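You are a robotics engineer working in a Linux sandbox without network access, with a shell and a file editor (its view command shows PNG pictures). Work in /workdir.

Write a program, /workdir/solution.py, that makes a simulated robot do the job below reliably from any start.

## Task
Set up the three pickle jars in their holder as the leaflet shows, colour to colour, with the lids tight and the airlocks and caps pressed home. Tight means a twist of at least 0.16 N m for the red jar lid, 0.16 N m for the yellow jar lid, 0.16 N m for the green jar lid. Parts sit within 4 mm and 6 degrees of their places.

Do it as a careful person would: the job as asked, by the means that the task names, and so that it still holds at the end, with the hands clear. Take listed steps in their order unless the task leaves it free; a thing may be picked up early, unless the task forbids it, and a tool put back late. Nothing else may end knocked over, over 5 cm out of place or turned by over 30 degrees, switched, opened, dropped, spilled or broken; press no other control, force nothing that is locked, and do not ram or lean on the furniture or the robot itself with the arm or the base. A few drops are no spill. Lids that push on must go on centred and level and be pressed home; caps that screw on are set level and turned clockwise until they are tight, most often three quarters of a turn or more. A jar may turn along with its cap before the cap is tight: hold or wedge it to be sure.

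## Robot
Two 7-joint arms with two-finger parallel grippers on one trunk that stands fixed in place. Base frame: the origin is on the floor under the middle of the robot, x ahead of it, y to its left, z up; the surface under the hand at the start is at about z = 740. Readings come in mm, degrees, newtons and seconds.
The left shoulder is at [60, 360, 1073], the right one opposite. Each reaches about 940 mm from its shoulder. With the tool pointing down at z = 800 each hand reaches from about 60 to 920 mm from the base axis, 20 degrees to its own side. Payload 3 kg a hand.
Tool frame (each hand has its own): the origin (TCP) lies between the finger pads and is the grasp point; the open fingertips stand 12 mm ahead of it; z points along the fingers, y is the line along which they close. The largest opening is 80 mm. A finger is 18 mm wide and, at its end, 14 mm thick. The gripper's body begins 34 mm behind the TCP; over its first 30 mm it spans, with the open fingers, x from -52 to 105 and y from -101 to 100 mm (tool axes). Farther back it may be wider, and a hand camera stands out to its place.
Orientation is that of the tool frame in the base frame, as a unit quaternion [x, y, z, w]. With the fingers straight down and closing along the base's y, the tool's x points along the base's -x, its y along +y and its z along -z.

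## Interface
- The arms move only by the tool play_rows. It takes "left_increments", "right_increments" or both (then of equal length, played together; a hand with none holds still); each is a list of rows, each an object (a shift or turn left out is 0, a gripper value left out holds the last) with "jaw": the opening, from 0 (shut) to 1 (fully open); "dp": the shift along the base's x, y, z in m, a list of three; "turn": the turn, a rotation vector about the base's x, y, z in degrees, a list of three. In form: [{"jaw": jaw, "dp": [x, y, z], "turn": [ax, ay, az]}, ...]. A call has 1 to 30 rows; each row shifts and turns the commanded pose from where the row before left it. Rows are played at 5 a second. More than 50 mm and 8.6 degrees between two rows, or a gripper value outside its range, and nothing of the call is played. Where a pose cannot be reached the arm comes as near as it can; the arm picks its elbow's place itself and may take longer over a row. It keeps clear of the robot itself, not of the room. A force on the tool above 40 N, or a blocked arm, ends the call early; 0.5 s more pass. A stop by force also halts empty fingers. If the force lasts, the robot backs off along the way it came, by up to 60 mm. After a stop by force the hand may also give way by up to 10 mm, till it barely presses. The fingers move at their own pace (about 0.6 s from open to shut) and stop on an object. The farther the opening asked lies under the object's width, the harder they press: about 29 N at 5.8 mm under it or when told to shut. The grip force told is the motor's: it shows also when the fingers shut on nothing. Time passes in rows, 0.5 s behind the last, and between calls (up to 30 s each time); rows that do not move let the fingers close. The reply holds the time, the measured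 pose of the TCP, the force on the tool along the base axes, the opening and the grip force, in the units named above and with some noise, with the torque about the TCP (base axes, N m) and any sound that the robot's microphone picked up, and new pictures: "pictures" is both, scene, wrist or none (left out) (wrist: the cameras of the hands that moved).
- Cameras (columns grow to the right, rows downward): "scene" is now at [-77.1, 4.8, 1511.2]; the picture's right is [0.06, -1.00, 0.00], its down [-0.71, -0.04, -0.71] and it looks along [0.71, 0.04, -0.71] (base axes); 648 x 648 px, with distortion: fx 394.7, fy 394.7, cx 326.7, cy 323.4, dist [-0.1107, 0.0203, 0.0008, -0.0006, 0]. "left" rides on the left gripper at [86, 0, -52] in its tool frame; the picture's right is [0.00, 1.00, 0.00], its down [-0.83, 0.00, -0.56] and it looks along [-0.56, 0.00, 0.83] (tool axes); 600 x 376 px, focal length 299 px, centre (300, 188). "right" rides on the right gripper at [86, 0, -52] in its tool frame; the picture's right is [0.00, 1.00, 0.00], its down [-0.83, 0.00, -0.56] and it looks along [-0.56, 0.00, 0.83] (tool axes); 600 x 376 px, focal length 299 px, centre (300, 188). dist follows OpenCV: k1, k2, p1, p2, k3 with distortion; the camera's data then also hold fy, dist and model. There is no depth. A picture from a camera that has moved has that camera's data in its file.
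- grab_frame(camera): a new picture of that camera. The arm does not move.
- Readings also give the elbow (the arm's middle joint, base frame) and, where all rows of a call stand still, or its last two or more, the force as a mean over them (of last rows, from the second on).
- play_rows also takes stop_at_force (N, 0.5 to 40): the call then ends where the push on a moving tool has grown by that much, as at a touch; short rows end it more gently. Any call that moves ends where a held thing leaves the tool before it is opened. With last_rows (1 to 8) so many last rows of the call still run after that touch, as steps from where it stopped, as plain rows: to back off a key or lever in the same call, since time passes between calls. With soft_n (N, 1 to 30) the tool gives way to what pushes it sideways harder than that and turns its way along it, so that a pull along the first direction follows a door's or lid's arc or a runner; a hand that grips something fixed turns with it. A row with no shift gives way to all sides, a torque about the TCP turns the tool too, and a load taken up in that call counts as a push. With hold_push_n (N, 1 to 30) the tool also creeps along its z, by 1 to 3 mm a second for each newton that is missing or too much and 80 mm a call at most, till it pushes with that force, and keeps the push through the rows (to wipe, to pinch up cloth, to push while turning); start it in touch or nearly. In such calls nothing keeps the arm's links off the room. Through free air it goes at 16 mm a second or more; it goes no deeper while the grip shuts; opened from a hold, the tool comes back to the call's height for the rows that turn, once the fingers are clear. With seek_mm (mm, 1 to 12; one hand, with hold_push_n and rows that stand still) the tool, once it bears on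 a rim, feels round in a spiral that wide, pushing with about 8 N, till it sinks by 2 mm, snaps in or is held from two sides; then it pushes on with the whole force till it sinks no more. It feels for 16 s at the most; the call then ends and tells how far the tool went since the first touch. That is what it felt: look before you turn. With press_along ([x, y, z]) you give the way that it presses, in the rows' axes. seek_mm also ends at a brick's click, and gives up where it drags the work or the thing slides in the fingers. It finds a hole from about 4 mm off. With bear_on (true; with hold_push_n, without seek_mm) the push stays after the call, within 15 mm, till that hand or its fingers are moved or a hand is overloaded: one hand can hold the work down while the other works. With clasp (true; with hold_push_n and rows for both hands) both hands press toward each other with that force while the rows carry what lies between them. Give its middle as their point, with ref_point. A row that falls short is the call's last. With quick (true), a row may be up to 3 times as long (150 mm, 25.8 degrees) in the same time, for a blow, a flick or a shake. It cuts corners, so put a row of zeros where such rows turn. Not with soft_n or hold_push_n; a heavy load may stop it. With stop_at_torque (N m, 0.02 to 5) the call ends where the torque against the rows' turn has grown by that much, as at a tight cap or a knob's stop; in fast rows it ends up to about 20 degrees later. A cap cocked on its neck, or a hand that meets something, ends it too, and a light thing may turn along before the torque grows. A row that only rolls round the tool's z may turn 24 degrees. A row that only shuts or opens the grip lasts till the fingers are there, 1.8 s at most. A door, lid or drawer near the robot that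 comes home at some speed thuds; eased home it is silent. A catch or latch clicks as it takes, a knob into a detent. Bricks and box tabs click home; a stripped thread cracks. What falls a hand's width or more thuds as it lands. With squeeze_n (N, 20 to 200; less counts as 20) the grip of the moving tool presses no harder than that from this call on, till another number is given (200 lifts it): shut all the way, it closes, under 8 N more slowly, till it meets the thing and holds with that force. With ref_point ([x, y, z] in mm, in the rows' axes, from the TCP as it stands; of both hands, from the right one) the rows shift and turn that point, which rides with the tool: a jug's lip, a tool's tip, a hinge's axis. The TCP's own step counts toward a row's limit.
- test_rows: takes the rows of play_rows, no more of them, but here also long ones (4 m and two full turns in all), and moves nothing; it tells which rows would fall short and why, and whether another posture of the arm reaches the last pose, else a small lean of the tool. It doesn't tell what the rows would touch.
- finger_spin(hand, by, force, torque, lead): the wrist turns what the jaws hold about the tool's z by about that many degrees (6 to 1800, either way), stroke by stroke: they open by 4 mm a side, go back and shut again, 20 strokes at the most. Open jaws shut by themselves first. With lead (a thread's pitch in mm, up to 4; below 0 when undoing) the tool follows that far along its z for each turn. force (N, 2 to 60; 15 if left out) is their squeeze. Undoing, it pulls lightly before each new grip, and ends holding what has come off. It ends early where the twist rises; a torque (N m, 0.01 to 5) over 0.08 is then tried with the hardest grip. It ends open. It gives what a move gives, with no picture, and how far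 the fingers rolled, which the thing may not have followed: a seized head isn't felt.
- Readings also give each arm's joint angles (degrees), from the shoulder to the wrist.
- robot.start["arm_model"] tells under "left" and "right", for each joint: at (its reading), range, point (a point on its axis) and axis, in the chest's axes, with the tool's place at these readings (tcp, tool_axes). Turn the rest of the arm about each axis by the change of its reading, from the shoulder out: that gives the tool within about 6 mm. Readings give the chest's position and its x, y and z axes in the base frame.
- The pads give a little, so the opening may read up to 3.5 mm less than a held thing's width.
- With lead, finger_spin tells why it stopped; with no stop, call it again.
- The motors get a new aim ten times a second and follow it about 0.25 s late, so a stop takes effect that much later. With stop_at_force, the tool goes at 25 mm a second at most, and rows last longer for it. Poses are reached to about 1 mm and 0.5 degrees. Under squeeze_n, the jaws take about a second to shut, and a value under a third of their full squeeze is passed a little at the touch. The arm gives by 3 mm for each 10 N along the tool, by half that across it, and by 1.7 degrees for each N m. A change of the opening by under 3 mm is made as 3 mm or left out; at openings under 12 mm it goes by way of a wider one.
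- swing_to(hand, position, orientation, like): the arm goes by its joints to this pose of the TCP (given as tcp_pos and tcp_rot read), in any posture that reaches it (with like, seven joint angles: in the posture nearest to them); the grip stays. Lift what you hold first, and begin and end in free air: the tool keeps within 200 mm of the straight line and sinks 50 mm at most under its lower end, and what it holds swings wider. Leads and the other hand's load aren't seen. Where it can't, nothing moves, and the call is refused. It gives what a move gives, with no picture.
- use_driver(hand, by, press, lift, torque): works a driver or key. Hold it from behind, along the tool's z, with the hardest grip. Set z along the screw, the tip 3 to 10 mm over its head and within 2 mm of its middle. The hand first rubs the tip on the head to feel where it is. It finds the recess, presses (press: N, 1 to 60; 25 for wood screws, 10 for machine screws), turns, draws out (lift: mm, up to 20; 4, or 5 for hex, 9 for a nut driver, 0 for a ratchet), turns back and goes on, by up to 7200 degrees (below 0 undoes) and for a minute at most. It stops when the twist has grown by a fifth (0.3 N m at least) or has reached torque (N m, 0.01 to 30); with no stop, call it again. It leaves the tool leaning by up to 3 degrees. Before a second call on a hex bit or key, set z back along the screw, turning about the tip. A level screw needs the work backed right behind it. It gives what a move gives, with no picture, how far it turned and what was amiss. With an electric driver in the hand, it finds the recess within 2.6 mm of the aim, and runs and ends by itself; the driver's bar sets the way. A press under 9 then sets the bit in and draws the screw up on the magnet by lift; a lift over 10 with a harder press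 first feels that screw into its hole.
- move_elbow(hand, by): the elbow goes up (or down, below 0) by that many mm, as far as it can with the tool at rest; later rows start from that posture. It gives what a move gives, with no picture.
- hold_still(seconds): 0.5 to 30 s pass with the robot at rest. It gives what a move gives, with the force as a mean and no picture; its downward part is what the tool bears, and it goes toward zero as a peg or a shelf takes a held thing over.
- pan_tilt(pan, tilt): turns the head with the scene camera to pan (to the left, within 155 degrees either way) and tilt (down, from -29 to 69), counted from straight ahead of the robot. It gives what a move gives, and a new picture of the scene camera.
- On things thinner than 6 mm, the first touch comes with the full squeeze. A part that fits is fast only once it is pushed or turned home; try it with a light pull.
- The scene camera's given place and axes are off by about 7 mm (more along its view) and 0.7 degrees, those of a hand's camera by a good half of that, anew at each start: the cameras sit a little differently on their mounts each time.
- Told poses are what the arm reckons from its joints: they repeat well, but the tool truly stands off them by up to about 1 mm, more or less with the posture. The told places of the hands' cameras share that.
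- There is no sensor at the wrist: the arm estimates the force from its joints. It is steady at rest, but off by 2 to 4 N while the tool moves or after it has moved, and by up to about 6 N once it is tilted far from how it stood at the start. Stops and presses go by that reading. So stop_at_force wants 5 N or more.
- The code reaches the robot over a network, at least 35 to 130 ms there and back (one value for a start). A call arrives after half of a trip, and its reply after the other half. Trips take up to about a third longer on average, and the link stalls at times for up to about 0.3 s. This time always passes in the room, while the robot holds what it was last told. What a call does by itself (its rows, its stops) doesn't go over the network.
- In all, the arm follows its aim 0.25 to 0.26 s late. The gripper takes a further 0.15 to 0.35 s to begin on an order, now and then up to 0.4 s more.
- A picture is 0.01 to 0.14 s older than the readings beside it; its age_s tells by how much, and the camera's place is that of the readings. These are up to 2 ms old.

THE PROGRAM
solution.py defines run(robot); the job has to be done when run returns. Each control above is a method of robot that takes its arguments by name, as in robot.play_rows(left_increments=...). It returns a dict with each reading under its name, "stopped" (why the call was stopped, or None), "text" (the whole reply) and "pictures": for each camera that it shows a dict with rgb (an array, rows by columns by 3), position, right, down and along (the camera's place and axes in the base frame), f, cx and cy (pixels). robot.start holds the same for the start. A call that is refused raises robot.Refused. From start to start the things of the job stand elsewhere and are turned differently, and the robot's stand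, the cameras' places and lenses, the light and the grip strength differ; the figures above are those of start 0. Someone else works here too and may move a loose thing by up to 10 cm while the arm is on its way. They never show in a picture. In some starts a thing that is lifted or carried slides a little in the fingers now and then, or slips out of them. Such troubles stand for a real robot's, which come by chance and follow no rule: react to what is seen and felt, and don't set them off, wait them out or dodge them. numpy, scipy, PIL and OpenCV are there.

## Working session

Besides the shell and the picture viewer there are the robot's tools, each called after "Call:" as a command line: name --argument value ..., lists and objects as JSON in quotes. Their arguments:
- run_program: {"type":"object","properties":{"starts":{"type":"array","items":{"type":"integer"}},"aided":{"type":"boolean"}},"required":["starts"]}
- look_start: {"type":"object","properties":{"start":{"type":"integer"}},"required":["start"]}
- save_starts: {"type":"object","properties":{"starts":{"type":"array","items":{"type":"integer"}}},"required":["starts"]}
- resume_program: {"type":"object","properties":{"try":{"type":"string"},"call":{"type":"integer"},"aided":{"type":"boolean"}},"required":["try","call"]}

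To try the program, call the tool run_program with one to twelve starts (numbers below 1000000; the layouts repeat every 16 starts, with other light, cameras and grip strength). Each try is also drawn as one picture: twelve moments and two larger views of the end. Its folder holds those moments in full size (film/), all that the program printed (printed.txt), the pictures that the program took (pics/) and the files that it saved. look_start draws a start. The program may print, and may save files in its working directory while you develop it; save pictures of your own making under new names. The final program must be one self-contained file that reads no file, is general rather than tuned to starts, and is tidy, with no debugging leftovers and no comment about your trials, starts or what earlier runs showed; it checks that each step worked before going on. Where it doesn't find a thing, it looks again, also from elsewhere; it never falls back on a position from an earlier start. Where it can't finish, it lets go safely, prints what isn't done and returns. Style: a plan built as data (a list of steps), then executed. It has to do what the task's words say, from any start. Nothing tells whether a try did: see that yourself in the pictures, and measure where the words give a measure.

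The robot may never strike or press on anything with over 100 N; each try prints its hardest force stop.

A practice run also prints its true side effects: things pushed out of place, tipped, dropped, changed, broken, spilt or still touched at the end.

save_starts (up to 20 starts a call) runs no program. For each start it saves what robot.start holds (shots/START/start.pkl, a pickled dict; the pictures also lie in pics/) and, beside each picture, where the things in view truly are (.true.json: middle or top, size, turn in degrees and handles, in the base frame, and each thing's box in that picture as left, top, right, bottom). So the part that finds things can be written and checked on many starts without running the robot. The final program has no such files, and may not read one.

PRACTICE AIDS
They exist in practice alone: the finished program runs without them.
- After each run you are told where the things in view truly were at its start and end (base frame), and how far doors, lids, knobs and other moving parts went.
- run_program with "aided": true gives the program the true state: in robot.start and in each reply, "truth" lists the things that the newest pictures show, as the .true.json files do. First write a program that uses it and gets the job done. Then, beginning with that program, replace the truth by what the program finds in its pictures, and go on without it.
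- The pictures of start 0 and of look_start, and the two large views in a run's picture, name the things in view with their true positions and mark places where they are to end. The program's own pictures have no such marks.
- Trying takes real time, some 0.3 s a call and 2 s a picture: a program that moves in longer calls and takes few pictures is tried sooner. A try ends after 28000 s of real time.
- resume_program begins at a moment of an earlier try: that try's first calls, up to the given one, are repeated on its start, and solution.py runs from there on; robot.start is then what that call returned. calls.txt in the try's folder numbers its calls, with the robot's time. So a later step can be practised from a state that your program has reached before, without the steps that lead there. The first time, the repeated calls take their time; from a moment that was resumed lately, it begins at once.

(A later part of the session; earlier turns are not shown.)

Call:
run_program --starts '[109,110,111,112,113,114,115,116]' --aided true

```text
start 109: the program ran to its end; ended at 1134 s after 694 calls; force stops 0; side effects: none; picture: runs/022_start109/film.png
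truly, at the start (base frame, mm): oak jar holder middle [632.0, -14.0, 757.0], turned -92.0 degrees; red label jar middle [686.0, 198.0, 799.0], turned 13.0 degrees; glass weight middle [690.0, 379.0, 753.0], turned -20.0 degrees; yellow label jar middle [481.0, 266.0, 799.0], turned -98.0 degrees; glass weight middle [549.0, 373.0, 753.0], turned -60.0 degrees; green label jar middle [752.0, 107.0, 799.0], turned 166.0 degrees; glass weight middle [424.0, 16.0, 753.0], turned -71.0 degrees; red jar lid middle [643.0, -487.0, 750.0], turned 84.0 degrees; red airlock middle [780.0, -147.0, 756.0], turned 105.0 degrees; red airlock cap middle [535.0, -153.0, 746.0], turned 74.0 degrees; yellow jar lid middle [518.0, -63.0, 750.0], turned 11.0 degrees; yellow airlock middle [399.0, -282.0, 756.0], turned 161.0 degrees; yellow airlock cap middle [653.0, -282.0, 746.0], turned 2.0 degrees; green jar lid middle [826.0, -298.0, 750.0], turned 104.0 degrees; green airlock middle [767.0, -39.0, 756.0], turned 65.0 degrees; green airlock cap middle [557.0, -217.0, 746.0], turned -96.0 degrees
truly, at the end (base frame, mm): oak jar holder middle [632.0, -13.0, 757.0], turned -93.0 degrees; red label jar middle [636.0, 82.0, 808.0], turned -2.0 degrees; glass weight middle [627.0, -108.0, 846.0], turned -64.0 degrees; yellow label jar middle [632.0, -13.0, 808.0], turned -92.0 degrees; glass weight middle [636.0, 82.0, 846.0], turned -89.0 degrees; green label jar middle [628.0, -108.0, 808.0], turned 178.0 degrees; glass weight middle [633.0, -14.0, 846.0], turned -59.0 degrees; red jar lid middle [636.0, 82.0, 865.0], turned 36.0 degrees; red airlock middle [636.0, 82.0, 908.0], turned 121.0 degrees; red airlock cap middle [636.0, 82.0, 950.0], turned 86.0 degrees; yellow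 jar lid middle [632.0, -13.0, 865.0], turned -21.0 degrees; yellow airlock middle [632.0, -13.0, 908.0], turned -47.0 degrees; yellow airlock cap middle [632.0, -13.0, 950.0], turned 30.0 degrees; green jar lid middle [628.0, -108.0, 865.0], turned 44.0 degrees; green airlock middle [628.0, -108.0, 908.0], turned -65.0 degrees; green airlock cap middle [628.0, -108.0, 950.0], turned -113.0 degrees
press the red airlock into its lid: the hand met something over the red airlock
press the red airlock into its lid: the hand met something over the red airlock
press the red airlock into its lid: the hand met something over the red airlock
press the red airlock into its lid: stopped in row 3 (right hand): the arm was blocked (forearm on something outside); the commanded pose is now the measured on
press the red airlock into its lid: the hand met something over the red airlock
All three jars are set up.
cpu 189 views 131 calls 694 t 1133.9

start 110: the program ran to its end; ended at 996 s after 667 calls; force stops 0; side effects: none; picture: runs/022_start110/film.png
truly, at the start (base frame, mm): oak jar holder middle [660.0, 172.0, 757.0], turned -97.0 degrees; red label jar middle [779.0, 406.0, 799.0], turned 57.0 degrees; glass weight middle [481.0, 217.0, 753.0], turned 156.0 degrees; yellow label jar middle [528.0, 102.0, 799.0], turned 119.0 degrees; glass weight middle [577.0, 537.0, 753.0], turned -103.0 degrees; green label jar middle [737.0, 543.0, 799.0], turned 165.0 degrees; glass weight middle [804.0, 292.0, 753.0], turned -32.0 degrees; red jar lid middle [905.0, -267.0, 750.0], turned -165.0 degrees; red airlock middle [472.0, -13.0, 756.0], turned 48.0 degrees; red airlock cap middle [701.0, -52.0, 746.0], turned -27.0 degrees; yellow jar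 lid middle [692.0, -135.0, 750.0], turned 59.0 degrees; yellow airlock middle [688.0, -302.0, 756.0], turned 51.0 degrees; yellow airlock cap middle [571.0, -59.0, 746.0], turned -5.0 degrees; green jar lid middle [793.0, 164.0, 750.0], turned 125.0 degrees; green airlock middle [799.0, 23.0, 756.0], turned 119.0 degrees; green airlock cap middle [445.0, -228.0, 746.0], turned -68.0 degrees
truly, at the end (base frame, mm): oak jar holder middle [660.0, 172.0, 757.0], turned -97.0 degrees; red label jar middle [672.0, 266.0, 808.0], turned 84.0 degrees; glass weight middle [672.0, 266.0, 846.0], turned 166.0 degrees; yellow label jar middle [660.0, 172.0, 808.0], turned 173.0 degrees; glass weight middle [647.0, 76.0, 846.0], turned -137.0 degrees; green label jar middle [647.0, 77.0, 808.0], turned -7.0 degrees; glass weight middle [660.0, 172.0, 846.0], turned -9.0 degrees; red jar lid middle [672.0, 266.0, 865.0], turned 144.0 degrees; red airlock middle [672.0, 266.0, 908.0], turned -5.0 degrees; red airlock cap middle [672.0, 266.0, 950.0], turned -79.0 degrees; yellow jar lid middle [660.0, 172.0, 865.0], turned -39.0 degrees; yellow airlock middle [660.0, 172.0, 908.0], turned -157.0 degrees; yellow airlock cap middle [660.0, 172.0, 950.0], turned -13.0 degrees; green jar lid middle [647.0, 77.0, 865.0], turned 43.0 degrees; green airlock middle [647.0, 77.0, 908.0], turned -174.0 degrees; green airlock cap middle [647.0, 77.0, 950.0], turned -61.0 degrees
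stand the green jar in its pocket: the green jar slipped out of the fingers
press the red airlock into its lid: the red airlock slipped out of the fingers
press the green airlock into its lid: the green airlock slipped out of the fingers
All three jars are set up.
cpu 116 views 120 calls 667 t 995.6

start 111: the program ran to its end; ended at 893 s after 594 calls; force stops 0; side effects: none; picture: runs/022_start111/film.png
truly, at the start (base frame, mm): oak jar holder middle [635.0, 173.0, 757.0], turned 179.0 degrees; red label jar middle [853.0, 326.0, 799.0], turned 66.0 degrees; glass weight middle [573.0, 545.0, 753.0], turned 44.0 degrees; yellow label jar middle [472.0, 368.0, 799.0], turned 101.0 degrees; glass weight middle [728.0, 395.0, 753.0], turned -61.0 degrees; green label jar middle [639.0, 412.0, 799.0], turned -118.0 degrees; glass weight middle [608.0, 309.0, 753.0], turned -110.0 degrees; red jar lid middle [505.0, -29.0, 750.0], turned -46.0 degrees; red airlock middle [855.0, 141.0, 756.0], turned 2.0 degrees; red airlock cap middle [848.0, 69.0, 746.0], turned -102.0 degrees; yellow jar lid middle [736.0, -148.0, 750.0], turned -169.0 degrees; yellow airlock middle [729.0, 9.0, 756.0], turned -30.0 degrees; yellow airlock cap middle [611.0, -126.0, 746.0], turned -36.0 degrees; green jar lid middle [728.0, -253.0, 750.0], turned -18.0 degrees; green airlock middle [644.0, 16.0, 756.0], turned 86.0 degrees; green airlock cap middle [756.0, -341.0, 746.0], turned -63.0 degrees
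truly, at the end (base frame, mm): oak jar holder middle [636.0, 173.0, 757.0], turned 179.0 degrees; red label jar middle [730.0, 171.0, 808.0], turned 89.0 degrees; glass weight middle [541.0, 175.0, 846.0], turned 21.0 degrees; yellow label jar middle [636.0, 173.0, 808.0], turned 89.0 degrees; glass weight middle [730.0, 171.0, 846.0], turned -79.0 degrees; green label jar middle [541.0, 175.0, 808.0], turned 179.0 degrees; glass weight middle [636.0, 172.0, 846.0], turned -127.0 degrees; red jar lid middle [730.0, 171.0, 865.0], turned -92.0 degrees; red airlock middle [730.0, 171.0, 908.0], turned -46.0 degrees; red airlock cap middle [730.0, 171.0, 950.0], turned -90.0 degrees; yellow jar lid middle [636.0, 173.0, 865.0], turned 174.0 degrees; yellow airlock middle [636.0, 173.0, 908.0], turned 90.0 degrees; yellow airlock cap middle [636.0, 173.0, 950.0], turned -10.0 degrees; green jar lid middle [541.0, 175.0, 865.0], turned -47.0 degrees; green airlock middle [541.0, 175.0, 908.0], turned -89.0 degrees; green airlock cap middle [541.0, 175.0, 950.0], turned -4.0 degrees
press the red airlock into its lid: the red airlock slipped out of the fingers
All three jars are set up.
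cpu 90 views 111 calls 594 t 893.2

start 112: the program ran to its end; ended at 912 s after 554 calls; force stops 0; side effects: none; picture: runs/022_start112/film.png
truly, at the start (base frame, mm): oak jar holder middle [564.0, -9.0, 757.0], turned -170.0 degrees; red label jar middle [814.0, 361.0, 799.0], turned 54.0 degrees; glass weight middle [557.0, 517.0, 753.0], turned 91.0 degrees; yellow label jar middle [742.0, 121.0, 799.0], turned 92.0 degrees; glass weight middle [714.0, 252.0, 753.0], turned -163.0 degrees; green label jar middle [696.0, 344.0, 799.0], turned -75.0 degrees; glass weight middle [549.0, 225.0, 753.0], turned 53.0 degrees; red jar lid middle [694.0, -164.0, 750.0], turned 144.0 degrees; red airlock middle [561.0, -368.0, 756.0], turned -78.0 degrees; red airlock cap middle [443.0, -212.0, 746.0], turned -82.0 degrees; yellow jar lid middle [542.0, -145.0, 750.0], turned 28.0 degrees; yellow airlock middle [899.0, -361.0, 756.0], turned -48.0 degrees; yellow airlock cap middle [805.0, -38.0, 746.0], turned 82.0 degrees; green jar lid middle [601.0, -298.0, 750.0], turned 46.0 degrees; green airlock middle [716.0, -424.0, 756.0], turned 118.0 degrees; green airlock cap middle [777.0, 37.0, 746.0], turned 180.0 degrees
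truly, at the end (base frame, mm): oak jar holder middle [564.0, -9.0, 757.0], turned -170.0 degrees; red label jar middle [657.0, 6.0, 808.0], turned 10.0 degrees; yellow label jar middle [563.0, -9.0, 808.0], turned 99.0 degrees; glass weight middle [658.0, 6.0, 846.0], turned 170.0 degrees; green label jar middle [470.0, -26.0, 808.0], turned -79.0 degrees; red jar lid middle [657.0, 6.0, 865.0], turned 80.0 degrees; red airlock middle [657.0, 6.0, 908.0], turned -148.0 degrees; red airlock cap middle [657.0, 6.0, 950.0], turned -73.0 degrees; yellow jar lid middle [563.0, -9.0, 865.0], turned -67.0 degrees; yellow airlock middle [563.0, -9.0, 908.0], turned 100.0 degrees; yellow airlock cap middle [563.0, -9.0, 950.0], turned 62.0 degrees; green jar lid middle [470.0, -26.0, 865.0], turned -4.0 degrees; green airlock middle [470.0, -26.0, 908.0], turned -81.0 degrees; green airlock cap middle [470.0, -26.0, 950.0], turned 160.0 degrees
All three jars are set up.
cpu 98 views 103 calls 554 t 911.5

start 113: the program ran to its end; ended at 1771 s after 1076 calls; force stops 1, the hardest at 40 N; side effects: none; picture: runs/022_start113/film.png
truly, at the start (base frame, mm): oak jar holder middle [679.0, -27.0, 757.0], turned -87.0 degrees; red label jar middle [545.0, 32.0, 799.0], turned 29.0 degrees; glass weight middle [694.0, 350.0, 753.0], turned 136.0 degrees; yellow label jar middle [475.0, 363.0, 799.0], turned 4.0 degrees; glass weight middle [792.0, 140.0, 753.0], turned -53.0 degrees; green label jar middle [650.0, 198.0, 799.0], turned 124.0 degrees; glass weight middle [394.0, 206.0, 753.0], turned 50.0 degrees; red jar lid middle [467.0, -258.0, 750.0], turned -105.0 degrees; red airlock middle [686.0, -479.0, 756.0], turned -52.0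 degrees; red airlock cap middle [520.0, -164.0, 746.0], turned -71.0 degrees; yellow jar lid middle [693.0, -264.0, 750.0], turned -179.0 degrees; yellow airlock middle [529.0, -445.0, 756.0], turned -22.0 degrees; yellow airlock cap middle [659.0, -346.0, 746.0], turned -9.0 degrees; green jar lid middle [585.0, -245.0, 750.0], turned 87.0 degrees; green airlock middle [787.0, -16.0, 756.0], turned -77.0 degrees; green airlock cap middle [805.0, -124.0, 746.0], turned -82.0 degrees
truly, at the end (base frame, mm): oak jar holder middle [670.0, -29.0, 757.0], turned -85.0 degrees; red label jar middle [662.0, 66.0, 808.0], turned 4.0 degrees; glass weight middle [662.0, 66.0, 846.0], turned 112.0 degrees; yellow label jar middle [670.0, -29.0, 808.0], turned -84.0 degrees; glass weight middle [669.0, -29.0, 846.0], turned -50.0 degrees; green label jar middle [678.0, -124.0, 808.0], turned 95.0 degrees; glass weight middle [677.0, -123.0, 846.0], turned -40.0 degrees; red jar lid middle [662.0, 66.0, 865.0], turned -175.0 degrees; red airlock middle [662.0, 66.0, 908.0], turned -175.0 degrees; red airlock cap middle [480.0, 160.0, 746.0], turned 161.0 degrees; yellow jar lid middle [670.0, -29.0, 865.0], turned 83.0 degrees; yellow airlock middle [670.0, -29.0, 908.0], turned -41.0 degrees; yellow airlock cap middle [670.0, -29.0, 950.0], turned 16.0 degrees; green jar lid middle [678.0, -124.0, 865.0], turned 2.0 degrees; green airlock middle [678.0, -124.0, 908.0], turned -125.0 degrees; green airlock cap middle [499.0, -59.0, 746.0], turned -64.0 degrees
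put a weight into the green jar: the green weight slipped out of the fingers
put a weight into the green jar: the fingers did not close on the green weight as they should
press the red cap onto its airlock: the red cap slipped out of the fingers
press the red cap onto its airlock: the red cap does not go into its seat
press the red cap onto its airlock: the red cap does not go into its seat
press the red cap onto its airlock: the red cap cannot be seated as it is held
press the red cap onto its airlock: the red cap slipped out of the fingers
press the red cap onto its airlock: the red cap slipped out of the fingers
press the red cap onto its airlock: the holder did not show where it had been
press the red cap onto its airlock: no way was found to bring the red cap to its seat
Not done: press the red cap onto its airlock; press the green cap onto its airlock; look the jars over
cpu 154 views 196 calls 1076 t 1770.6

start 114: the program ran to its end; ended at 925 s after 555 calls; force stops 0; side effects: none; picture: runs/022_start114/film.png
truly, at the start (base frame, mm): oak jar holder middle [690.0, 70.0, 757.0], turned -90.0 degrees; red label jar middle [823.0, 425.0, 799.0], turned -125.0 degrees; glass weight middle [538.0, 193.0, 753.0], turned 75.0 degrees; yellow label jar middle [686.0, 295.0, 799.0], turned -175.0 degrees; glass weight middle [428.0, 200.0, 753.0], turned -2.0 degrees; green label jar middle [644.0, 423.0, 799.0], turned -20.0 degrees; glass weight middle [560.0, 99.0, 753.0], turned 52.0 degrees; red jar lid middle [711.0, -413.0, 750.0], turned -10.0 degrees; red airlock middle [716.0, -220.0, 756.0], turned -67.0 degrees; red airlock cap middle [915.0, -209.0, 746.0], turned 69.0 degrees; yellow jar lid middle [548.0, -129.0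, 750.0], turned -144.0 degrees; yellow airlock middle [798.0, -409.0, 756.0], turned -110.0 degrees; yellow airlock cap middle [596.0, -317.0, 746.0], turned -2.0 degrees; green jar lid middle [509.0, -326.0, 750.0], turned -81.0 degrees; green airlock middle [811.0, 71.0, 756.0], turned -36.0 degrees; green airlock cap middle [503.0, -5.0, 746.0], turned -10.0 degrees
truly, at the end (base frame, mm): oak jar holder middle [690.0, 70.0, 757.0], turned -90.0 degrees; red label jar middle [690.0, 165.0, 808.0], turned 179.0 degrees; glass weight middle [691.0, 165.0, 846.0], turned 79.0 degrees; yellow label jar middle [690.0, 70.0, 808.0], turned -179.0 degrees; glass weight middle [690.0, -26.0, 846.0], turned 1.0 degrees; green label jar middle [690.0, -25.0, 808.0], turned -89.0 degrees; glass weight middle [690.0, 70.0, 846.0], turned 39.0 degrees; red jar lid middle [690.0, 165.0, 865.0], turned -57.0 degrees; red airlock middle [690.0, 165.0, 908.0], turned 178.0 degrees; red airlock cap middle [690.0, 165.0, 950.0], turned 84.0 degrees; yellow jar lid middle [690.0, 70.0, 865.0], turned 142.0 degrees; yellow airlock middle [690.0, 70.0, 908.0], turned -166.0 degrees; yellow airlock cap middle [690.0, 70.0, 950.0], turned 29.0 degrees; green jar lid middle [690.0, -25.0, 865.0], turned -155.0 degrees; green airlock middle [690.0, -25.0, 908.0], turned -71.0 degrees; green airlock cap middle [690.0, -25.0, 950.0], turned 5.0 degrees
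All three jars are set up.
cpu 104 views 105 calls 555 t 925.0

start 115: the program ran to its end; ended at 1223 s after 750 calls; force stops 0; side effects: pickle cap yellow is still touched; picture: runs/022_start115/film.png
truly, at the start (base frame, mm): oak jar holder middle [767.0, 112.0, 757.0], turned 83.0 degrees; red label jar middle [878.0, 421.0, 799.0], turned 141.0 degrees; glass weight middle [739.0, 374.0, 753.0], turned -14.0 degrees; yellow label jar middle [611.0, 413.0, 799.0], turned -137.0 degrees; glass weight middle [652.0, 278.0, 753.0], turned 151.0 degrees; green label jar middle [535.0, 253.0, 799.0], turned -131.0 degrees; glass weight middle [945.0, 294.0, 753.0], turned -56.0 degrees; red jar lid middle [437.0, -135.0, 750.0], turned -29.0 degrees; red airlock middle [514.0, -344.0, 756.0], turned 8.0 degrees; red airlock cap middle [649.0, 105.0, 746.0], turned -153.0 degrees; yellow jar lid middle [510.0, 60.0, 750.0], turned -99.0 degrees; yellow airlock middle [666.0, -99.0, 756.0], turned 169.0 degrees; yellow airlock cap middle [626.0, 6.0, 746.0], turned -59.0 degrees; green jar lid middle [598.0, -229.0, 750.0], turned 53.0 degrees; green airlock middle [830.0, -132.0, 756.0], turned 95.0 degrees; green airlock cap middle [801.0, -385.0, 746.0], turned 40.0 degrees
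truly, at the end (base frame, mm): oak jar holder middle [768.0, 112.0, 757.0], turned 83.0 degrees; red label jar middle [755.0, 18.0, 808.0], turned -7.0 degrees; yellow label jar middle [772.0, 112.0, 810.0], turned 173.0 degrees; glass weight middle [776.0, 111.0, 849.0], turned 132.0 degrees; green label jar middle [780.0, 206.0, 808.0], turned -97.0 degrees; glass weight middle [755.0, 17.0, 846.0], turned -147.0 degrees; red jar lid middle [755.0, 18.0, 865.0], turned -96.0 degrees; red airlock middle [755.0, 18.0, 908.0], turned 39.0 degrees; red airlock cap middle [649.0, 105.0, 746.0], turned -153.0 degrees; yellow jar lid middle [777.0, 111.0, 867.0], turned -166.0 degrees; yellow airlock middle [781.0, 110.0, 911.0], turned -179.0 degrees; yellow airlock cap middle [353.0, -500.0, 1091.0], turned 91.0 degrees; green jar lid middle [780.0, 206.0, 865.0], turned -16.0 degrees; green airlock middle [780.0, 206.0, 908.0], turned 111.0 degrees; green airlock cap middle [801.0, -385.0, 746.0], turned 40.0 degrees
stand the red jar in its pocket: the holder did not show where it had been
press the red airlock into its lid: the red airlock slipped out of the fingers
press the yellow cap onto its airlock: the yellow cap could not be lined up with its seat
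press the yellow cap onto its airlock: the holder did not show where it had been
press the yellow cap onto its airlock: swing_to was refused: it found no way there; nothing moved
press the yellow cap onto its airlock: swing_to was refused: it found no way there; nothing moved
press the yellow cap onto its airlock: the holder did not show where it had been
press the yellow cap onto its airlock: the left arm fell short of its aim
press the yellow cap onto its airlock: the left arm fell short of its aim
press the yellow cap onto its airlock: the right arm fell short of its aim
let go: the right arm fell short of its aim
Not done: press the yellow cap onto its airlock; press the red cap onto its airlock; press the green cap onto its airlock; look the jars over
cpu 110 views 146 calls 750 t 1223.5

start 116: the program ran to its end; ended at 970 s after 608 calls; force stops 0; side effects: none; picture: runs/022_start116/film.png
truly, at the start (base frame, mm): oak jar holder middle [640.0, 120.0, 757.0], turned -90.0 degrees; red label jar middle [487.0, 358.0, 799.0], turned -94.0 degrees; glass weight middle [534.0, 49.0, 753.0], turned 65.0 degrees; yellow label jar middle [872.0, 457.0, 799.0], turned 121.0 degrees; glass weight middle [593.0, 338.0, 753.0], turned -160.0 degrees; green label jar middle [686.0, 358.0, 799.0], turned -9.0 degrees; glass weight middle [776.0, 79.0, 753.0], turned 3.0 degrees; red jar lid middle [579.0, -212.0, 750.0], turned -12.0 degrees; red airlock middle [780.0, -8.0, 756.0], turned -126.0 degrees; red airlock cap middle [532.0, -88.0, 746.0], turned -106.0 degrees; yellow jar lid middle [469.0, 184.0, 750.0], turned -40.0 degrees; yellow airlock middle [719.0, -13.0, 756.0], turned 55.0 degrees; yellow airlock cap middle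 [921.0, -183.0, 746.0], turned 111.0 degrees; green jar lid middle [408.0, -115.0, 750.0], turned 113.0 degrees; green airlock middle [719.0, -348.0, 756.0], turned -68.0 degrees; green airlock cap middle [641.0, -410.0, 746.0], turned 0.0 degrees
truly, at the end (base frame, mm): oak jar holder middle [635.0, 122.0, 757.0], turned -92.0 degrees; red label jar middle [639.0, 216.0, 808.0], turned -92.0 degrees; glass weight middle [638.0, 216.0, 846.0], turned 78.0 degrees; yellow label jar middle [636.0, 122.0, 808.0], turned 88.0 degrees; glass weight middle [631.0, 26.0, 846.0], turned 125.0 degrees; green label jar middle [631.0, 26.0, 808.0], turned -2.0 degrees; glass weight middle [636.0, 121.0, 846.0], turned 10.0 degrees; red jar lid middle [639.0, 216.0, 865.0], turned -77.0 degrees; red airlock middle [639.0, 216.0, 908.0], turned 142.0 degrees; red airlock cap middle [639.0, 216.0, 950.0], turned -94.0 degrees; yellow jar lid middle [636.0, 122.0, 865.0], turned -131.0 degrees; yellow airlock middle [636.0, 122.0, 908.0], turned 173.0 degrees; yellow airlock cap middle [636.0, 122.0, 950.0], turned 156.0 degrees; green jar lid middle [631.0, 26.0, 865.0], turned 22.0 degrees; green airlock middle [631.0, 26.0, 908.0], turned -48.0 degrees; green airlock cap middle [631.0, 26.0, 950.0], turned 43.0 degrees
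All three jars are set up.
cpu 103 views 113 calls 608 t 970.0
```

```bash
cd /workdir; awk '/STEP press the red cap/{f=1} f' runs/022_start113/trace.txt | grep -v "elbow" | cut -c1-165 | head -130
```

```text
1028.5 #637 STEP press the red cap onto its airlock
1028.5 #637   take red cap (520.3,-164.4,746.5) right slant 0 skew 0 cost 0.0 
1033.6 #641    recheck True red cap ag 1.00/120 err (0.9,-0.1,0.5) lean 0.0/0
1037.1 #643     feel 8.0 free (-0.4,-0.7,0.0) z 753.5
1037.1 #644    recheck True red cap ag 0.96/120 err (1.2,0.2,0.5) lean 0.0/0
1038.4 #645     shut 36.6 38.0
1043.2 #649     ['heard: thud']
1043.2 #649     STOP play_rows stopped in row 5 (right hand): the held thing left the tool; the commanded pose is now the measured one
1043.2 #649 !! press the red cap onto its airlock: the red cap slipped out of the fingers
1043.2 #649 STEP press the red cap onto its airlock
1043.2 #649    SEARCH red cap
1122.2 #701    examine True (589.8,51.8,746.5) red cap ag 0.82/51 err (0.7,0.1,1.4) lean 28.6/180
1122.2 #701    found red cap (588.7,52.1,747.4) lean 29 
1122.2 #701   take red cap (588.7,52.1,747.4) left slant 10 skew 0 cost 8.2 
1129.0 #706    recheck True red cap ag 0.54/120 err (1.4,-0.2,1.4) lean 28.6/180
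1132.5 #708     feel 8.0 free (-0.3,-0.8,0.0) z 760.5
1132.5 #709    recheck False red cap ag 0.25/118 err (1.4,-0.2,1.4) lean 28.6/180
1134.3 #710     shut 36.0 38.2
1140.9 #716    grasp red cap ag 0.87/45 err (-0.3,-0.8,5.7) lean 21.6/151 change (2.9,-1.8,-4.7) (-0.0,21.7,-0.0)
1140.9 #716    holder holder ag 0.85/258 err (-0.7,0.0,0.0) lean 0.0/0
1144.8 #721    grasp red cap ag 0.88/43 err (-3.3,-0.9,6.0) lean 1.5/171 change (0.4,0.1,-1.2) (-0.3,-1.2,0.1)
1144.8 #721    holder holder ag 0.62/16 err (-1.0,0.0,0.0) lean 0.0/0
1144.8 #721    lined red airlock ag 0.06/89 err (-0.1,-0.2,0.0) lean 0.0/0 off (0.4,0.7) z 958.2
1147.2 #723     feel 8.0 touch (0.7,-0.6,17.6) z 972.8
1164.4 #724     play_rows ['the left tool went since the first touch: [0.1, -0.5, -0.1]'] [662.9, 66.0, 972.4]
1166.2 #727    grasp red cap ag 0.70/61 err (-1.5,-0.5,3.6) lean 3.3/179 change (-1.8,0.6,0.9) (-0.1,-3.1,0.0)
1166.2 #727    holder holder ag 0.94/127 err (-0.7,-0.2,0.0) lean 0.0/0
1167.3 #729    grasp red cap ag 0.98/49 err (0.7,0.4,1.6) lean 2.0/176 change (-1.5,-0.2,2.5) (-0.1,1.9,0.0)
1167.3 #729    holder holder ag 0.87/293 err (-0.7,-0.2,0.0) lean 0.0/0
1168.4 #731    grasp red cap ag 0.90/50 err (0.6,0.2,2.3) lean 0.2/178 change (0.2,0.4,-0.3) (-0.2,-0.3,0.0)
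1168.4 #731    holder holder ag 0.95/250 err (-1.0,-0.3,0.0) lean 0.0/0
1168.4 #731    lined red airlock ag 0.06/85 err (0.0,0.4,0.0) lean 0.0/0 off (0.5,0.2) z 960.7
1170.9 #733     feel 8.0 touch (0.1,-0.3,14.7) z 972.4
1188.1 #734     play_rows ['the left tool went since the first touch: [-0.1, -0.6, -0.6]'] [659.8, 64.6, 971.8]
1189.7 #737    grasp red cap ag 0.77/57 err (0.2,0.5,2.3) lean 1.5/180 change (-0.4,0.2,-0.2) (-0.1,-1.0,0.0)
1189.7 #737    holder holder ag 0.95/221 err (-0.7,0.0,0.0) lean 0.0/0
1189.7 #737    lined red airlock ag 0.06/85 err (0.4,-0.2,0.0) lean 0.0/0 off (0.4,0.3) z 960.6
1192.2 #739     feel 8.0 touch (0.8,-0.4,14.5) z 972.1
1209.4 #740     play_rows ['the left tool went since the first touch: [0.0, 0.0, -0.4]'] [659.9, 65.0, 971.5]
1210.2 #741 !! press the red cap onto its airlock: the red cap does not go into its seat
1210.2 #741 STEP press the red cap onto its airlock
1222.0 #747    grasp red cap ag 1.00/59 err (-1.4,1.0,0.6) lean 0.3/180 change (-0.5,0.1,1.5) (0.1,0.3,-0.0)
1225.3 #749     feel 8.0 touch (0.5,-0.9,6.8) z 759.4
1227.4 #752    recheck True red cap ag 0.98/115 err (-0.1,0.8,0.5) lean 0.0/180
1227.4 #752   take red cap (479.9,19.8,746.5) right slant 0 skew 0 cost 0.2 
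1247.0 #762    recheck True red cap ag 0.79/120 err (0.7,0.5,0.5) lean 0.0/180
1250.3 #764     feel 8.0 free (0.1,0.4,0.1) z 753.6
1250.3 #765    recheck True red cap ag 0.28/120 err (0.8,0.8,0.5) lean 0.0/180
1252.1 #766     shut 37.2 37.8
1259.0 #772    grasp red cap ag 1.00/82 err (1.1,0.5,0.6) lean 1.6/180 change (-0.5,0.1,-1.1) (0.0,2.0,0.0)
1259.0 #772    holder holder ag 0.91/283 err (-0.5,-0.3,0.0) lean 0.0/0
1259.0 #772    lined red airlock ag 0.05/84 err (0.7,-0.5,0.0) lean 0.0/0 off (0.4,-1.0) z 955.8
1261.7 #774     feel 8.0 touch (-0.0,0.1,13.3) z 966.1
1278.9 #775     play_rows ['the right tool went since the first touch: [0.4, 0.4, -0.2]'] [662.7, 66.2, 965.9]
1280.5 #778    grasp red cap ag 1.00/64 err (0.9,-0.3,0.8) lean 2.4/180 change (-0.1,-0.1,-0.3) (-0.0,2.4,0.0)
1280.5 #778    holder holder ag 0.90/288 err (-0.6,-0.6,0.0) lean 0.0/0
1280.5 #778    lined red airlock ag 0.05/88 err (0.6,-0.8,0.1) lean 0.0/0 off (0.4,0.5) z 955.6
1283.2 #780     feel 8.0 touch (0.3,0.2,13.2) z 965.8
1300.4 #781     play_rows ['the right tool went since the first touch: [0.0, 0.2, -0.1]'] [662.4, 65.8, 965.8]
1302.0 #784    grasp red cap ag 1.00/51 err (1.7,0.6,0.3) lean 1.3/179 change (-0.6,0.2,0.3) (0.0,1.2,-0.0)
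1302.0 #784    holder holder ag 0.88/296 err (-0.6,-0.2,0.0) lean 0.0/0
1302.0 #784    lined red airlock ag 0.03/88 err (0.5,-0.4,0.3) lean 0.0/0 off (-0.3,-0.0) z 956.0
1304.6 #786     feel 8.0 touch (0.1,-0.5,12.8) z 965.8
1321.8 #787     play_rows ['the right tool went since the first touch: [-0.2, 0.0, -0.2]'] [660.9, 65.0, 965.6]
1322.6 #788 !! press the red cap onto its airlock: the red cap does not go into its seat
1322.6 #788 STEP press the red cap onto its airlock
1328.6 #793    grasp red cap ag 0.98/44 err (1.1,-0.7,1.4) lean 0.6/180 change (0.5,0.1,-0.5) (-0.0,0.6,0.0)
1331.7 #795     STOP play_rows stopped in row 8 (right hand): the force on the tool passed its limit at 40 N (the readings are from after the stop); the commanded po
1331.7 #795     feel 8.0 touch (0.1,0.1,7.4) z 753.2
1333.9 #798    recheck True red cap ag 0.74/120 err (1.4,-0.7,0.5) lean 0.0/180
1333.9 #798   take red cap (480.4,20.3,746.5) left slant 0 skew 0 cost 0.5 
1348.2 #807    recheck True red cap ag 0.86/116 err (1.1,-0.7,0.5) lean 0.0/180
1351.8 #809     feel 8.0 free (0.0,0.1,-0.4) z 753.1
1351.8 #810    recheck True red cap ag 0.23/120 err (1.3,-0.9,0.5) lean 0.0/180
1353.8 #811     shut 36.9 38.2
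1360.5 #817    grasp red cap ag 1.00/78 err (0.0,-0.4,1.6) lean 1.9/180 change (0.5,0.3,-1.4) (-0.0,2.0,0.0)
1360.5 #817    holder holder ag 0.81/249 err (-0.9,-0.0,0.1) lean 0.0/0
1360.5 #817    lined red airlock ag 0.00/82 err (0.1,0.0,0.9) lean 0.0/0 off (-0.1,0.5) z 956.2
1363.2 #819     feel 8.0 touch (0.5,0.3,12.7) z 965.9
1380.4 #820     play_rows ['the left tool went since the first touch: [-0.3, 0.4, 0.0]', 'stops so far: 1, the hardest at 40 N'] [663.0, 66.4, 965.7]
1382.0 #823    grasp red cap ag 0.99/78 err (0.3,0.5,1.2) lean 2.0/180 change (-0.4,-0.0,0.1) (0.0,2.2,-0.0)
1382.0 #823    holder holder ag 0.80/252 err (-0.7,-0.1,0.3) lean 0.0/0
1383.1 #825    grasp red cap ag 1.00/77 err (0.7,0.3,1.0) lean 0.2/178 change (0.3,-0.3,0.1) (0.0,0.1,-0.0)
1383.1 #825    holder holder ag 0.47/252 err (-0.7,-0.9,0.9) lean 0.0/0
1384.2 #827    grasp red cap ag 0.95/77 err (0.8,0.5,1.9) lean 0.3/178 change (0.1,-0.1,-0.1) (-0.0,0.2,0.0)
1384.2 #827    holder holder ag 0.01/254 err (-0.4,-2.2,2.7) lean 0.0/0
1384.2 #827    VAULT left
1390.4 #831    grasp red cap ag 1.00/78 err (0.4,0.3,1.7) lean 0.3/178 change (0.4,0.4,-0.0) (-0.0,0.1,0.0)
1390.4 #831    holder holder ag 0.00/239 err (-3.4,2.1,9.4) lean 0.0/0
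1390.4 #831 !! press the red cap onto its airlock: the red cap cannot be seated as it is held
1390.4 #831 STEP press the red cap onto its airlock
1390.4 #831    VAULT left
1397.8 #835    grasp red cap ag 1.00/78 err (0.3,-0.2,1.2) lean 0.4/178 change (-0.9,-0.2,0.1) (-0.2,-0.1,0.0)
1401.0 #837     feel 8.0 touch (0.1,0.2,7.4) z 753.2
1403.3 #840    recheck True red cap ag 0.96/118 err (0.4,-0.8,0.5) lean 0.0/180
1403.3 #840   take red cap (480.4,20.2,746.5) left slant 45 skew 0 cost 4.0 
1410.7 #845    recheck True red cap ag 1.00/111 err (-0.2,-0.6,0.5) lean 0.0/180
1414.2 #847     feel 8.0 free (-0.4,-0.5,-0.1) z 756.2
1414.2 #848    recheck True red cap ag 0.41/120 err (-0.3,-0.7,0.5) lean 0.0/180
1416.0 #849     shut 36.9 38.3
1423.7 #855    grasp red cap ag 0.89/83 err (0.3,0.2,1.4) lean 2.4/180 change (0.8,1.1,-1.0) (-0.2,-2.4,-0.2)
1429.7 #858     ['heard: thud']
1429.7 #858     STOP play_rows stopped in row 22 (left hand): the held thing left the tool; the commanded pose is now the measured one
1429.7 #858 !! press the red cap onto its airlock: the red cap slipped out of the fingers
1429.7 #858 STEP press the red cap onto its airlock
1429.7 #858    SEARCH red cap
1469.4 #883    examine True (530.5,175.2,746.5) red cap ag 1.00/50 err (-0.4,0.3,0.5) lean 180.0/180
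1469.4 #883    found red cap (530.6,175.3,746.5) lean 180 
1469.4 #883   take red cap (530.6,175.3,746.5) right slant 145 skew 0 cost 13.2 to (473.5,100.0,759.0) lean 90
1484.4 #892    recheck True red cap ag 0.61/120 err (-0.2,0.1,0.5) lean 180.0/180
1488.4 #894     feel 8.0 free (-0.4,0.1,-0.0) z 758.9
1488.4 #895    recheck True red cap ag 0.61/120 err (1.8,2.2,0.5) lean 180.0/180
1490.2 #896     shut 36.3 38.2
1502.4 #903    grasp red cap ag 1.00/87 err (-0.0,-0.9,-0.6) lean 90.3/90 change (-0.5,1.5,0.7) (-0.2,-0.3,0.1)
1505.7 #905     feel 8.0 touch (0.2,-0.2,4.5) z 760.4
1507.8 #908    recheck True red cap ag 0.99/98 err (-0.3,-0.3,0.0) lean 90.0/90
1507.8 #908   take red cap (479.7,100.7,759.0) left slant 65 skew 0 cost 7.3 to (474.7,100.0,755.6) lean 55
1526.3 #918    recheck True red cap ag 1.00/100 err (0.7,0.5,0.0) lean 90.0/90
1529.8 #920     feel 8.0 free (-0.3,0.2,-0.3) z 758.7
1529.8 #921    recheck True red cap ag 0.99/120 err (0.6,0.2,0.0) lean 90.0/90
1531.6 #922     shut 36.6 37.8
1535.9 #927    grasp red cap ag 0.06/63 err (30.5,1.8,42.2) lean 55.1/177 change (-0.1,-0.1,-0.4) (0.1,0.1,-0.1)
1536.6 #928     STOP play_rows stopped in row 1 (left hand): the held thing left the tool; the commanded pose is now the measured one
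1536.6 #928 !! press the red cap onto its airlock: the red cap slipped out of the fingers
1536.6 #928 STEP press the red cap onto its airlock
1536.6 #928    SEARCH red cap
1576.4 #953    examine True (451.7,98.4,746.5) red cap ag 1.00/102 err (0.4,-0.2,0.5) lean 180.0/180
1576.4 #953    found red cap (451.4,98.8,746.5) lean 180 
1576.4 #953   take red cap (451.4,98.8,746.5) right slant 145 skew 0 cost 13.3 to (473.5,80.0,759.0) lean 90
1594.3 #963    recheck True red cap ag 0.41/120 err (0.2,-0.6,0.5) lean 180.0/180
```

```bash
cd /workdir && grep -n "yellow jar\|yellow lid\|yellow airlock\|finger_spin\|STOP\|!!\|holder ag" runs/022_start115/trace.txt | cut -c1-200 | head -70
```

```text
6: 110.1 #99 STEP stand the yellow jar in its pocket
7: 110.1 #99   take yellow jar (611.8,411.4,799.0) left slant 5 skew 0 cost 0.7 
8: 138.8 #104    recheck True yellow jar ag 0.96/92 err (-0.3,-1.5,-0.0) lean 0.0/0
10: 142.1 #107    recheck True yellow jar ag 0.98/120 err (-0.2,-1.3,-0.0) lean 0.0/0
12: 149.8 #113    grasp yellow jar ag 0.99/120 err (-0.0,-2.0,-0.2) lean 0.3/0 change (0.9,-0.3,0.6) (0.0,0.3,0.4)
13: 149.8 #113    holder holder ag 0.67/461 err (0.1,-1.9,-0.0) lean 0.0/0
14: 149.8 #113    lined holder ag 0.67/461 err (0.1,-1.9,-0.0) lean 0.0/0 off (-0.6,-1.1) z 862.7
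16: 156.7 #118    shows True yellow jar ag 0.82/94 err (-0.1,-1.2,1.1) lean 0.0/0
17: 156.7 #118    seated yellow jar ag 0.71/94 err (0.1,-0.9,-0.0) lean 0.0/0 fast False
25: 178.3 #132    holder holder ag 0.67/2441 err (0.3,-2.8,-0.0) lean 0.0/0
28: 220.9 #157 !! stand the red jar in its pocket: the holder did not show where it had been
40: 263.5 #185    holder holder ag 0.84/368 err (0.2,-2.0,-0.0) lean 0.0/0
41: 263.5 #185    lined holder ag 0.84/368 err (0.2,-2.0,-0.0) lean 0.0/0 off (-1.1,-2.0) z 863.2
52: 286.1 #203    holder holder ag 0.69/159 err (0.2,-2.0,-0.0) lean 0.0/0
53: 286.1 #203    lined holder ag 0.69/159 err (0.2,-2.0,-0.0) lean 0.0/0 off (1.5,1.4) z 864.0
57: 292.1 #208 STEP put a weight into the yellow jar
64: 309.3 #223    holder holder ag 0.69/381 err (0.4,-1.7,-0.0) lean 0.0/0
66: 310.4 #225    holder holder ag 0.74/376 err (0.1,-1.7,-0.0) lean 0.0/0
67: 310.4 #225    lined yellow jar ag 0.81/95 err (-0.5,-0.9,-0.0) lean 0.0/0 off (-0.7,-0.0) z 862.0
86: 371.6 #266    holder holder ag 0.67/288 err (-0.1,-2.0,-0.0) lean 0.0/0
88: 372.6 #268    holder holder ag 0.75/286 err (0.1,-2.3,-0.0) lean 0.0/0
100: 394.6 #287    holder holder ag 0.58/280 err (0.0,-1.6,-0.0) lean 0.0/0
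102: 395.7 #289    holder holder ag 0.56/280 err (0.2,-1.6,-0.0) lean 0.0/0
107: 400.9 #294 STEP screw the yellow lid on tight
108: 400.9 #294   take yellow lid (510.6,59.3,749.5) left slant 0 skew 0 cost 0.7 
109: 407.4 #299    recheck True yellow lid ag 0.68/186 err (-1.5,-1.7,-0.5) lean 0.0/0
111: 411.6 #302    recheck True yellow lid ag 0.67/188 err (-1.5,-1.4,-0.5) lean 0.0/0
113: 420.3 #309    grasp yellow lid ag 0.89/161 err (-0.9,-1.7,-1.1) lean 0.1/0 change (0.3,0.2,1.2) (-0.0,-0.1,0.0)
114: 420.3 #309    holder holder ag 0.63/233 err (0.2,-2.0,-0.0) lean 0.0/0
115: 420.3 #309    lined yellow jar ag 0.82/97 err (-0.5,-1.2,-0.0) lean 0.0/0 off (-0.6,-0.5) z 870.2
117: 425.4 #314    shows True yellow lid ag 0.94/186 err (-0.7,-2.5,-1.4) lean 0.0/0
118: 425.4 #314    seated yellow lid ag 0.15/185 err (-0.5,-2.2,-5.5) lean 0.0/0 fast False
119: 427.7 #318    holder holder ag 0.67/254 err (0.4,-2.0,-0.0) lean 0.0/0
121: 478.6 #320     finger_spin ['fingers rolled: 453.0', 'strokes: 5', 'stopped: the twist at the wrist rose to the torque asked for'] [766.2, 110.3, 868.9]
122: 480.9 #323    shows True yellow lid ag 1.00/186 err (0.5,-2.3,-1.3) lean 0.0/0
130: 498.7 #337    holder holder ag 0.31/75 err (0.2,-2.3,-0.0) lean 0.0/0
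135: 506.1 #346    holder holder ag 0.25/57 err (0.7,-2.0,-0.0) lean 0.0/0
137: 548.0 #348     finger_spin ['fingers rolled: 431.0', 'strokes: 5', 'stopped: the twist at the wrist rose to the torque asked for'] [754.9, 16.6, 868.1]
146: 568.3 #365    holder holder ag 0.16/57 err (0.6,-1.9,-0.0) lean 0.0/0
151: 578.7 #374    holder holder ag 0.59/300 err (0.6,-1.3,-0.0) lean 0.0/0
153: 630.6 #376     finger_spin ['fingers rolled: 453.0', 'strokes: 5', 'stopped: the twist at the wrist rose to the torque asked for'] [778.8, 204.2, 869.8]
155: 632.9 #379 STEP press the yellow airlock into its lid
156: 632.9 #379   take yellow airlock (666.9,-99.0,756.0) left slant 65 skew 0 cost 6.1 
157: 642.8 #384    recheck True yellow airlock ag 0.87/179 err (-0.3,-1.4,-0.0) lean 90.0/90
159: 646.2 #387    recheck True yellow airlock ag 0.56/245 err (0.0,-1.6,-0.0) lean 90.0/90
161: 660.3 #395    grasp yellow airlock ag 0.84/212 err (2.2,-3.6,1.1) lean 2.2/0 change (-2.3,-0.1,2.3) (-0.3,-2.1,0.5)
162: 660.3 #395    holder holder ag 0.00/0 err (1.6,-2.6,-0.0) lean 0.0/0
163: 660.3 #395    lined yellow lid ag 0.22/109 err (0.9,-2.9,-0.5) lean 0.0/0 off (0.3,1.3) z 925.8
168: 687.4 #402    seated yellow airlock ag 0.00/95 err (0.9,-2.9,-0.0) lean 0.0/0 fast True
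177: 712.2 #420     STOP play_rows stopped in row 3 (right hand): the held thing left the tool; the commanded pose is now the measured one
178: 712.2 #420 !! press the red airlock into its lid: the red airlock slipped out of the fingers
189: 784.6 #460    holder holder ag 0.77/44 err (0.3,1.3,-0.0) lean 0.0/0
191: 785.7 #462    holder holder ag 0.00/0 err (0.4,1.1,-0.0) lean 0.1/0
216: 912.0 #531    holder holder ag 0.00/0 err (1.5,-4.9,-0.0) lean 0.1/0
218: 913.0 #533    holder holder ag 0.00/0 err (1.0,-4.2,-0.0) lean 0.2/0
231: 945.6 #555    holder holder ag 0.79/286 err (0.2,-1.9,-0.0) lean 0.3/0
233: 949.7 #560    holder holder ag 0.73/305 err (-0.0,-1.7,-0.0) lean 0.5/0
235: 951.1 #562    holder holder ag 0.76/295 err (-0.0,-1.9,-0.0) lean 0.9/0
237: 952.5 #564    holder holder ag 0.88/261 err (-0.0,-2.1,-0.0) lean 1.6/0
239: 953.7 #566    holder holder ag 0.78/296 err (0.2,-2.1,-0.0) lean 2.8/0
241: 954.9 #568    holder holder ag 0.78/298 err (0.0,-2.1,-0.1) lean 4.8/0
242: 954.9 #568 !! press the yellow cap onto its airlock: the yellow cap could not be lined up with its seat
253: 983.9 #593    holder holder ag 0.73/195 err (-0.1,-1.8,-0.2) lean 8.4/0
255: 987.5 #598    holder holder ag 0.14/178 err (-0.3,-1.9,-0.5) lean 14.5/0
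257: 988.5 #600    holder holder ag 0.05/182 err (-1.3,-1.6,-1.6) lean 24.8/0
260:1028.2 #625 !! press the yellow cap onto its airlock: the holder did not show where it had been
263:1028.2 #629 !! press the yellow cap onto its airlock: swing_to was refused: it found no way there; nothing moved
266:1028.2 #633 !! press the yellow cap onto its airlock: swing_to was refused: it found no way there; nothing moved
280:1115.2 #684 !! press the yellow cap onto its airlock: the holder did not show where it had been
291:1161.0 #712 !! press the yellow cap onto its airlock: the left arm fell short of its aim
```

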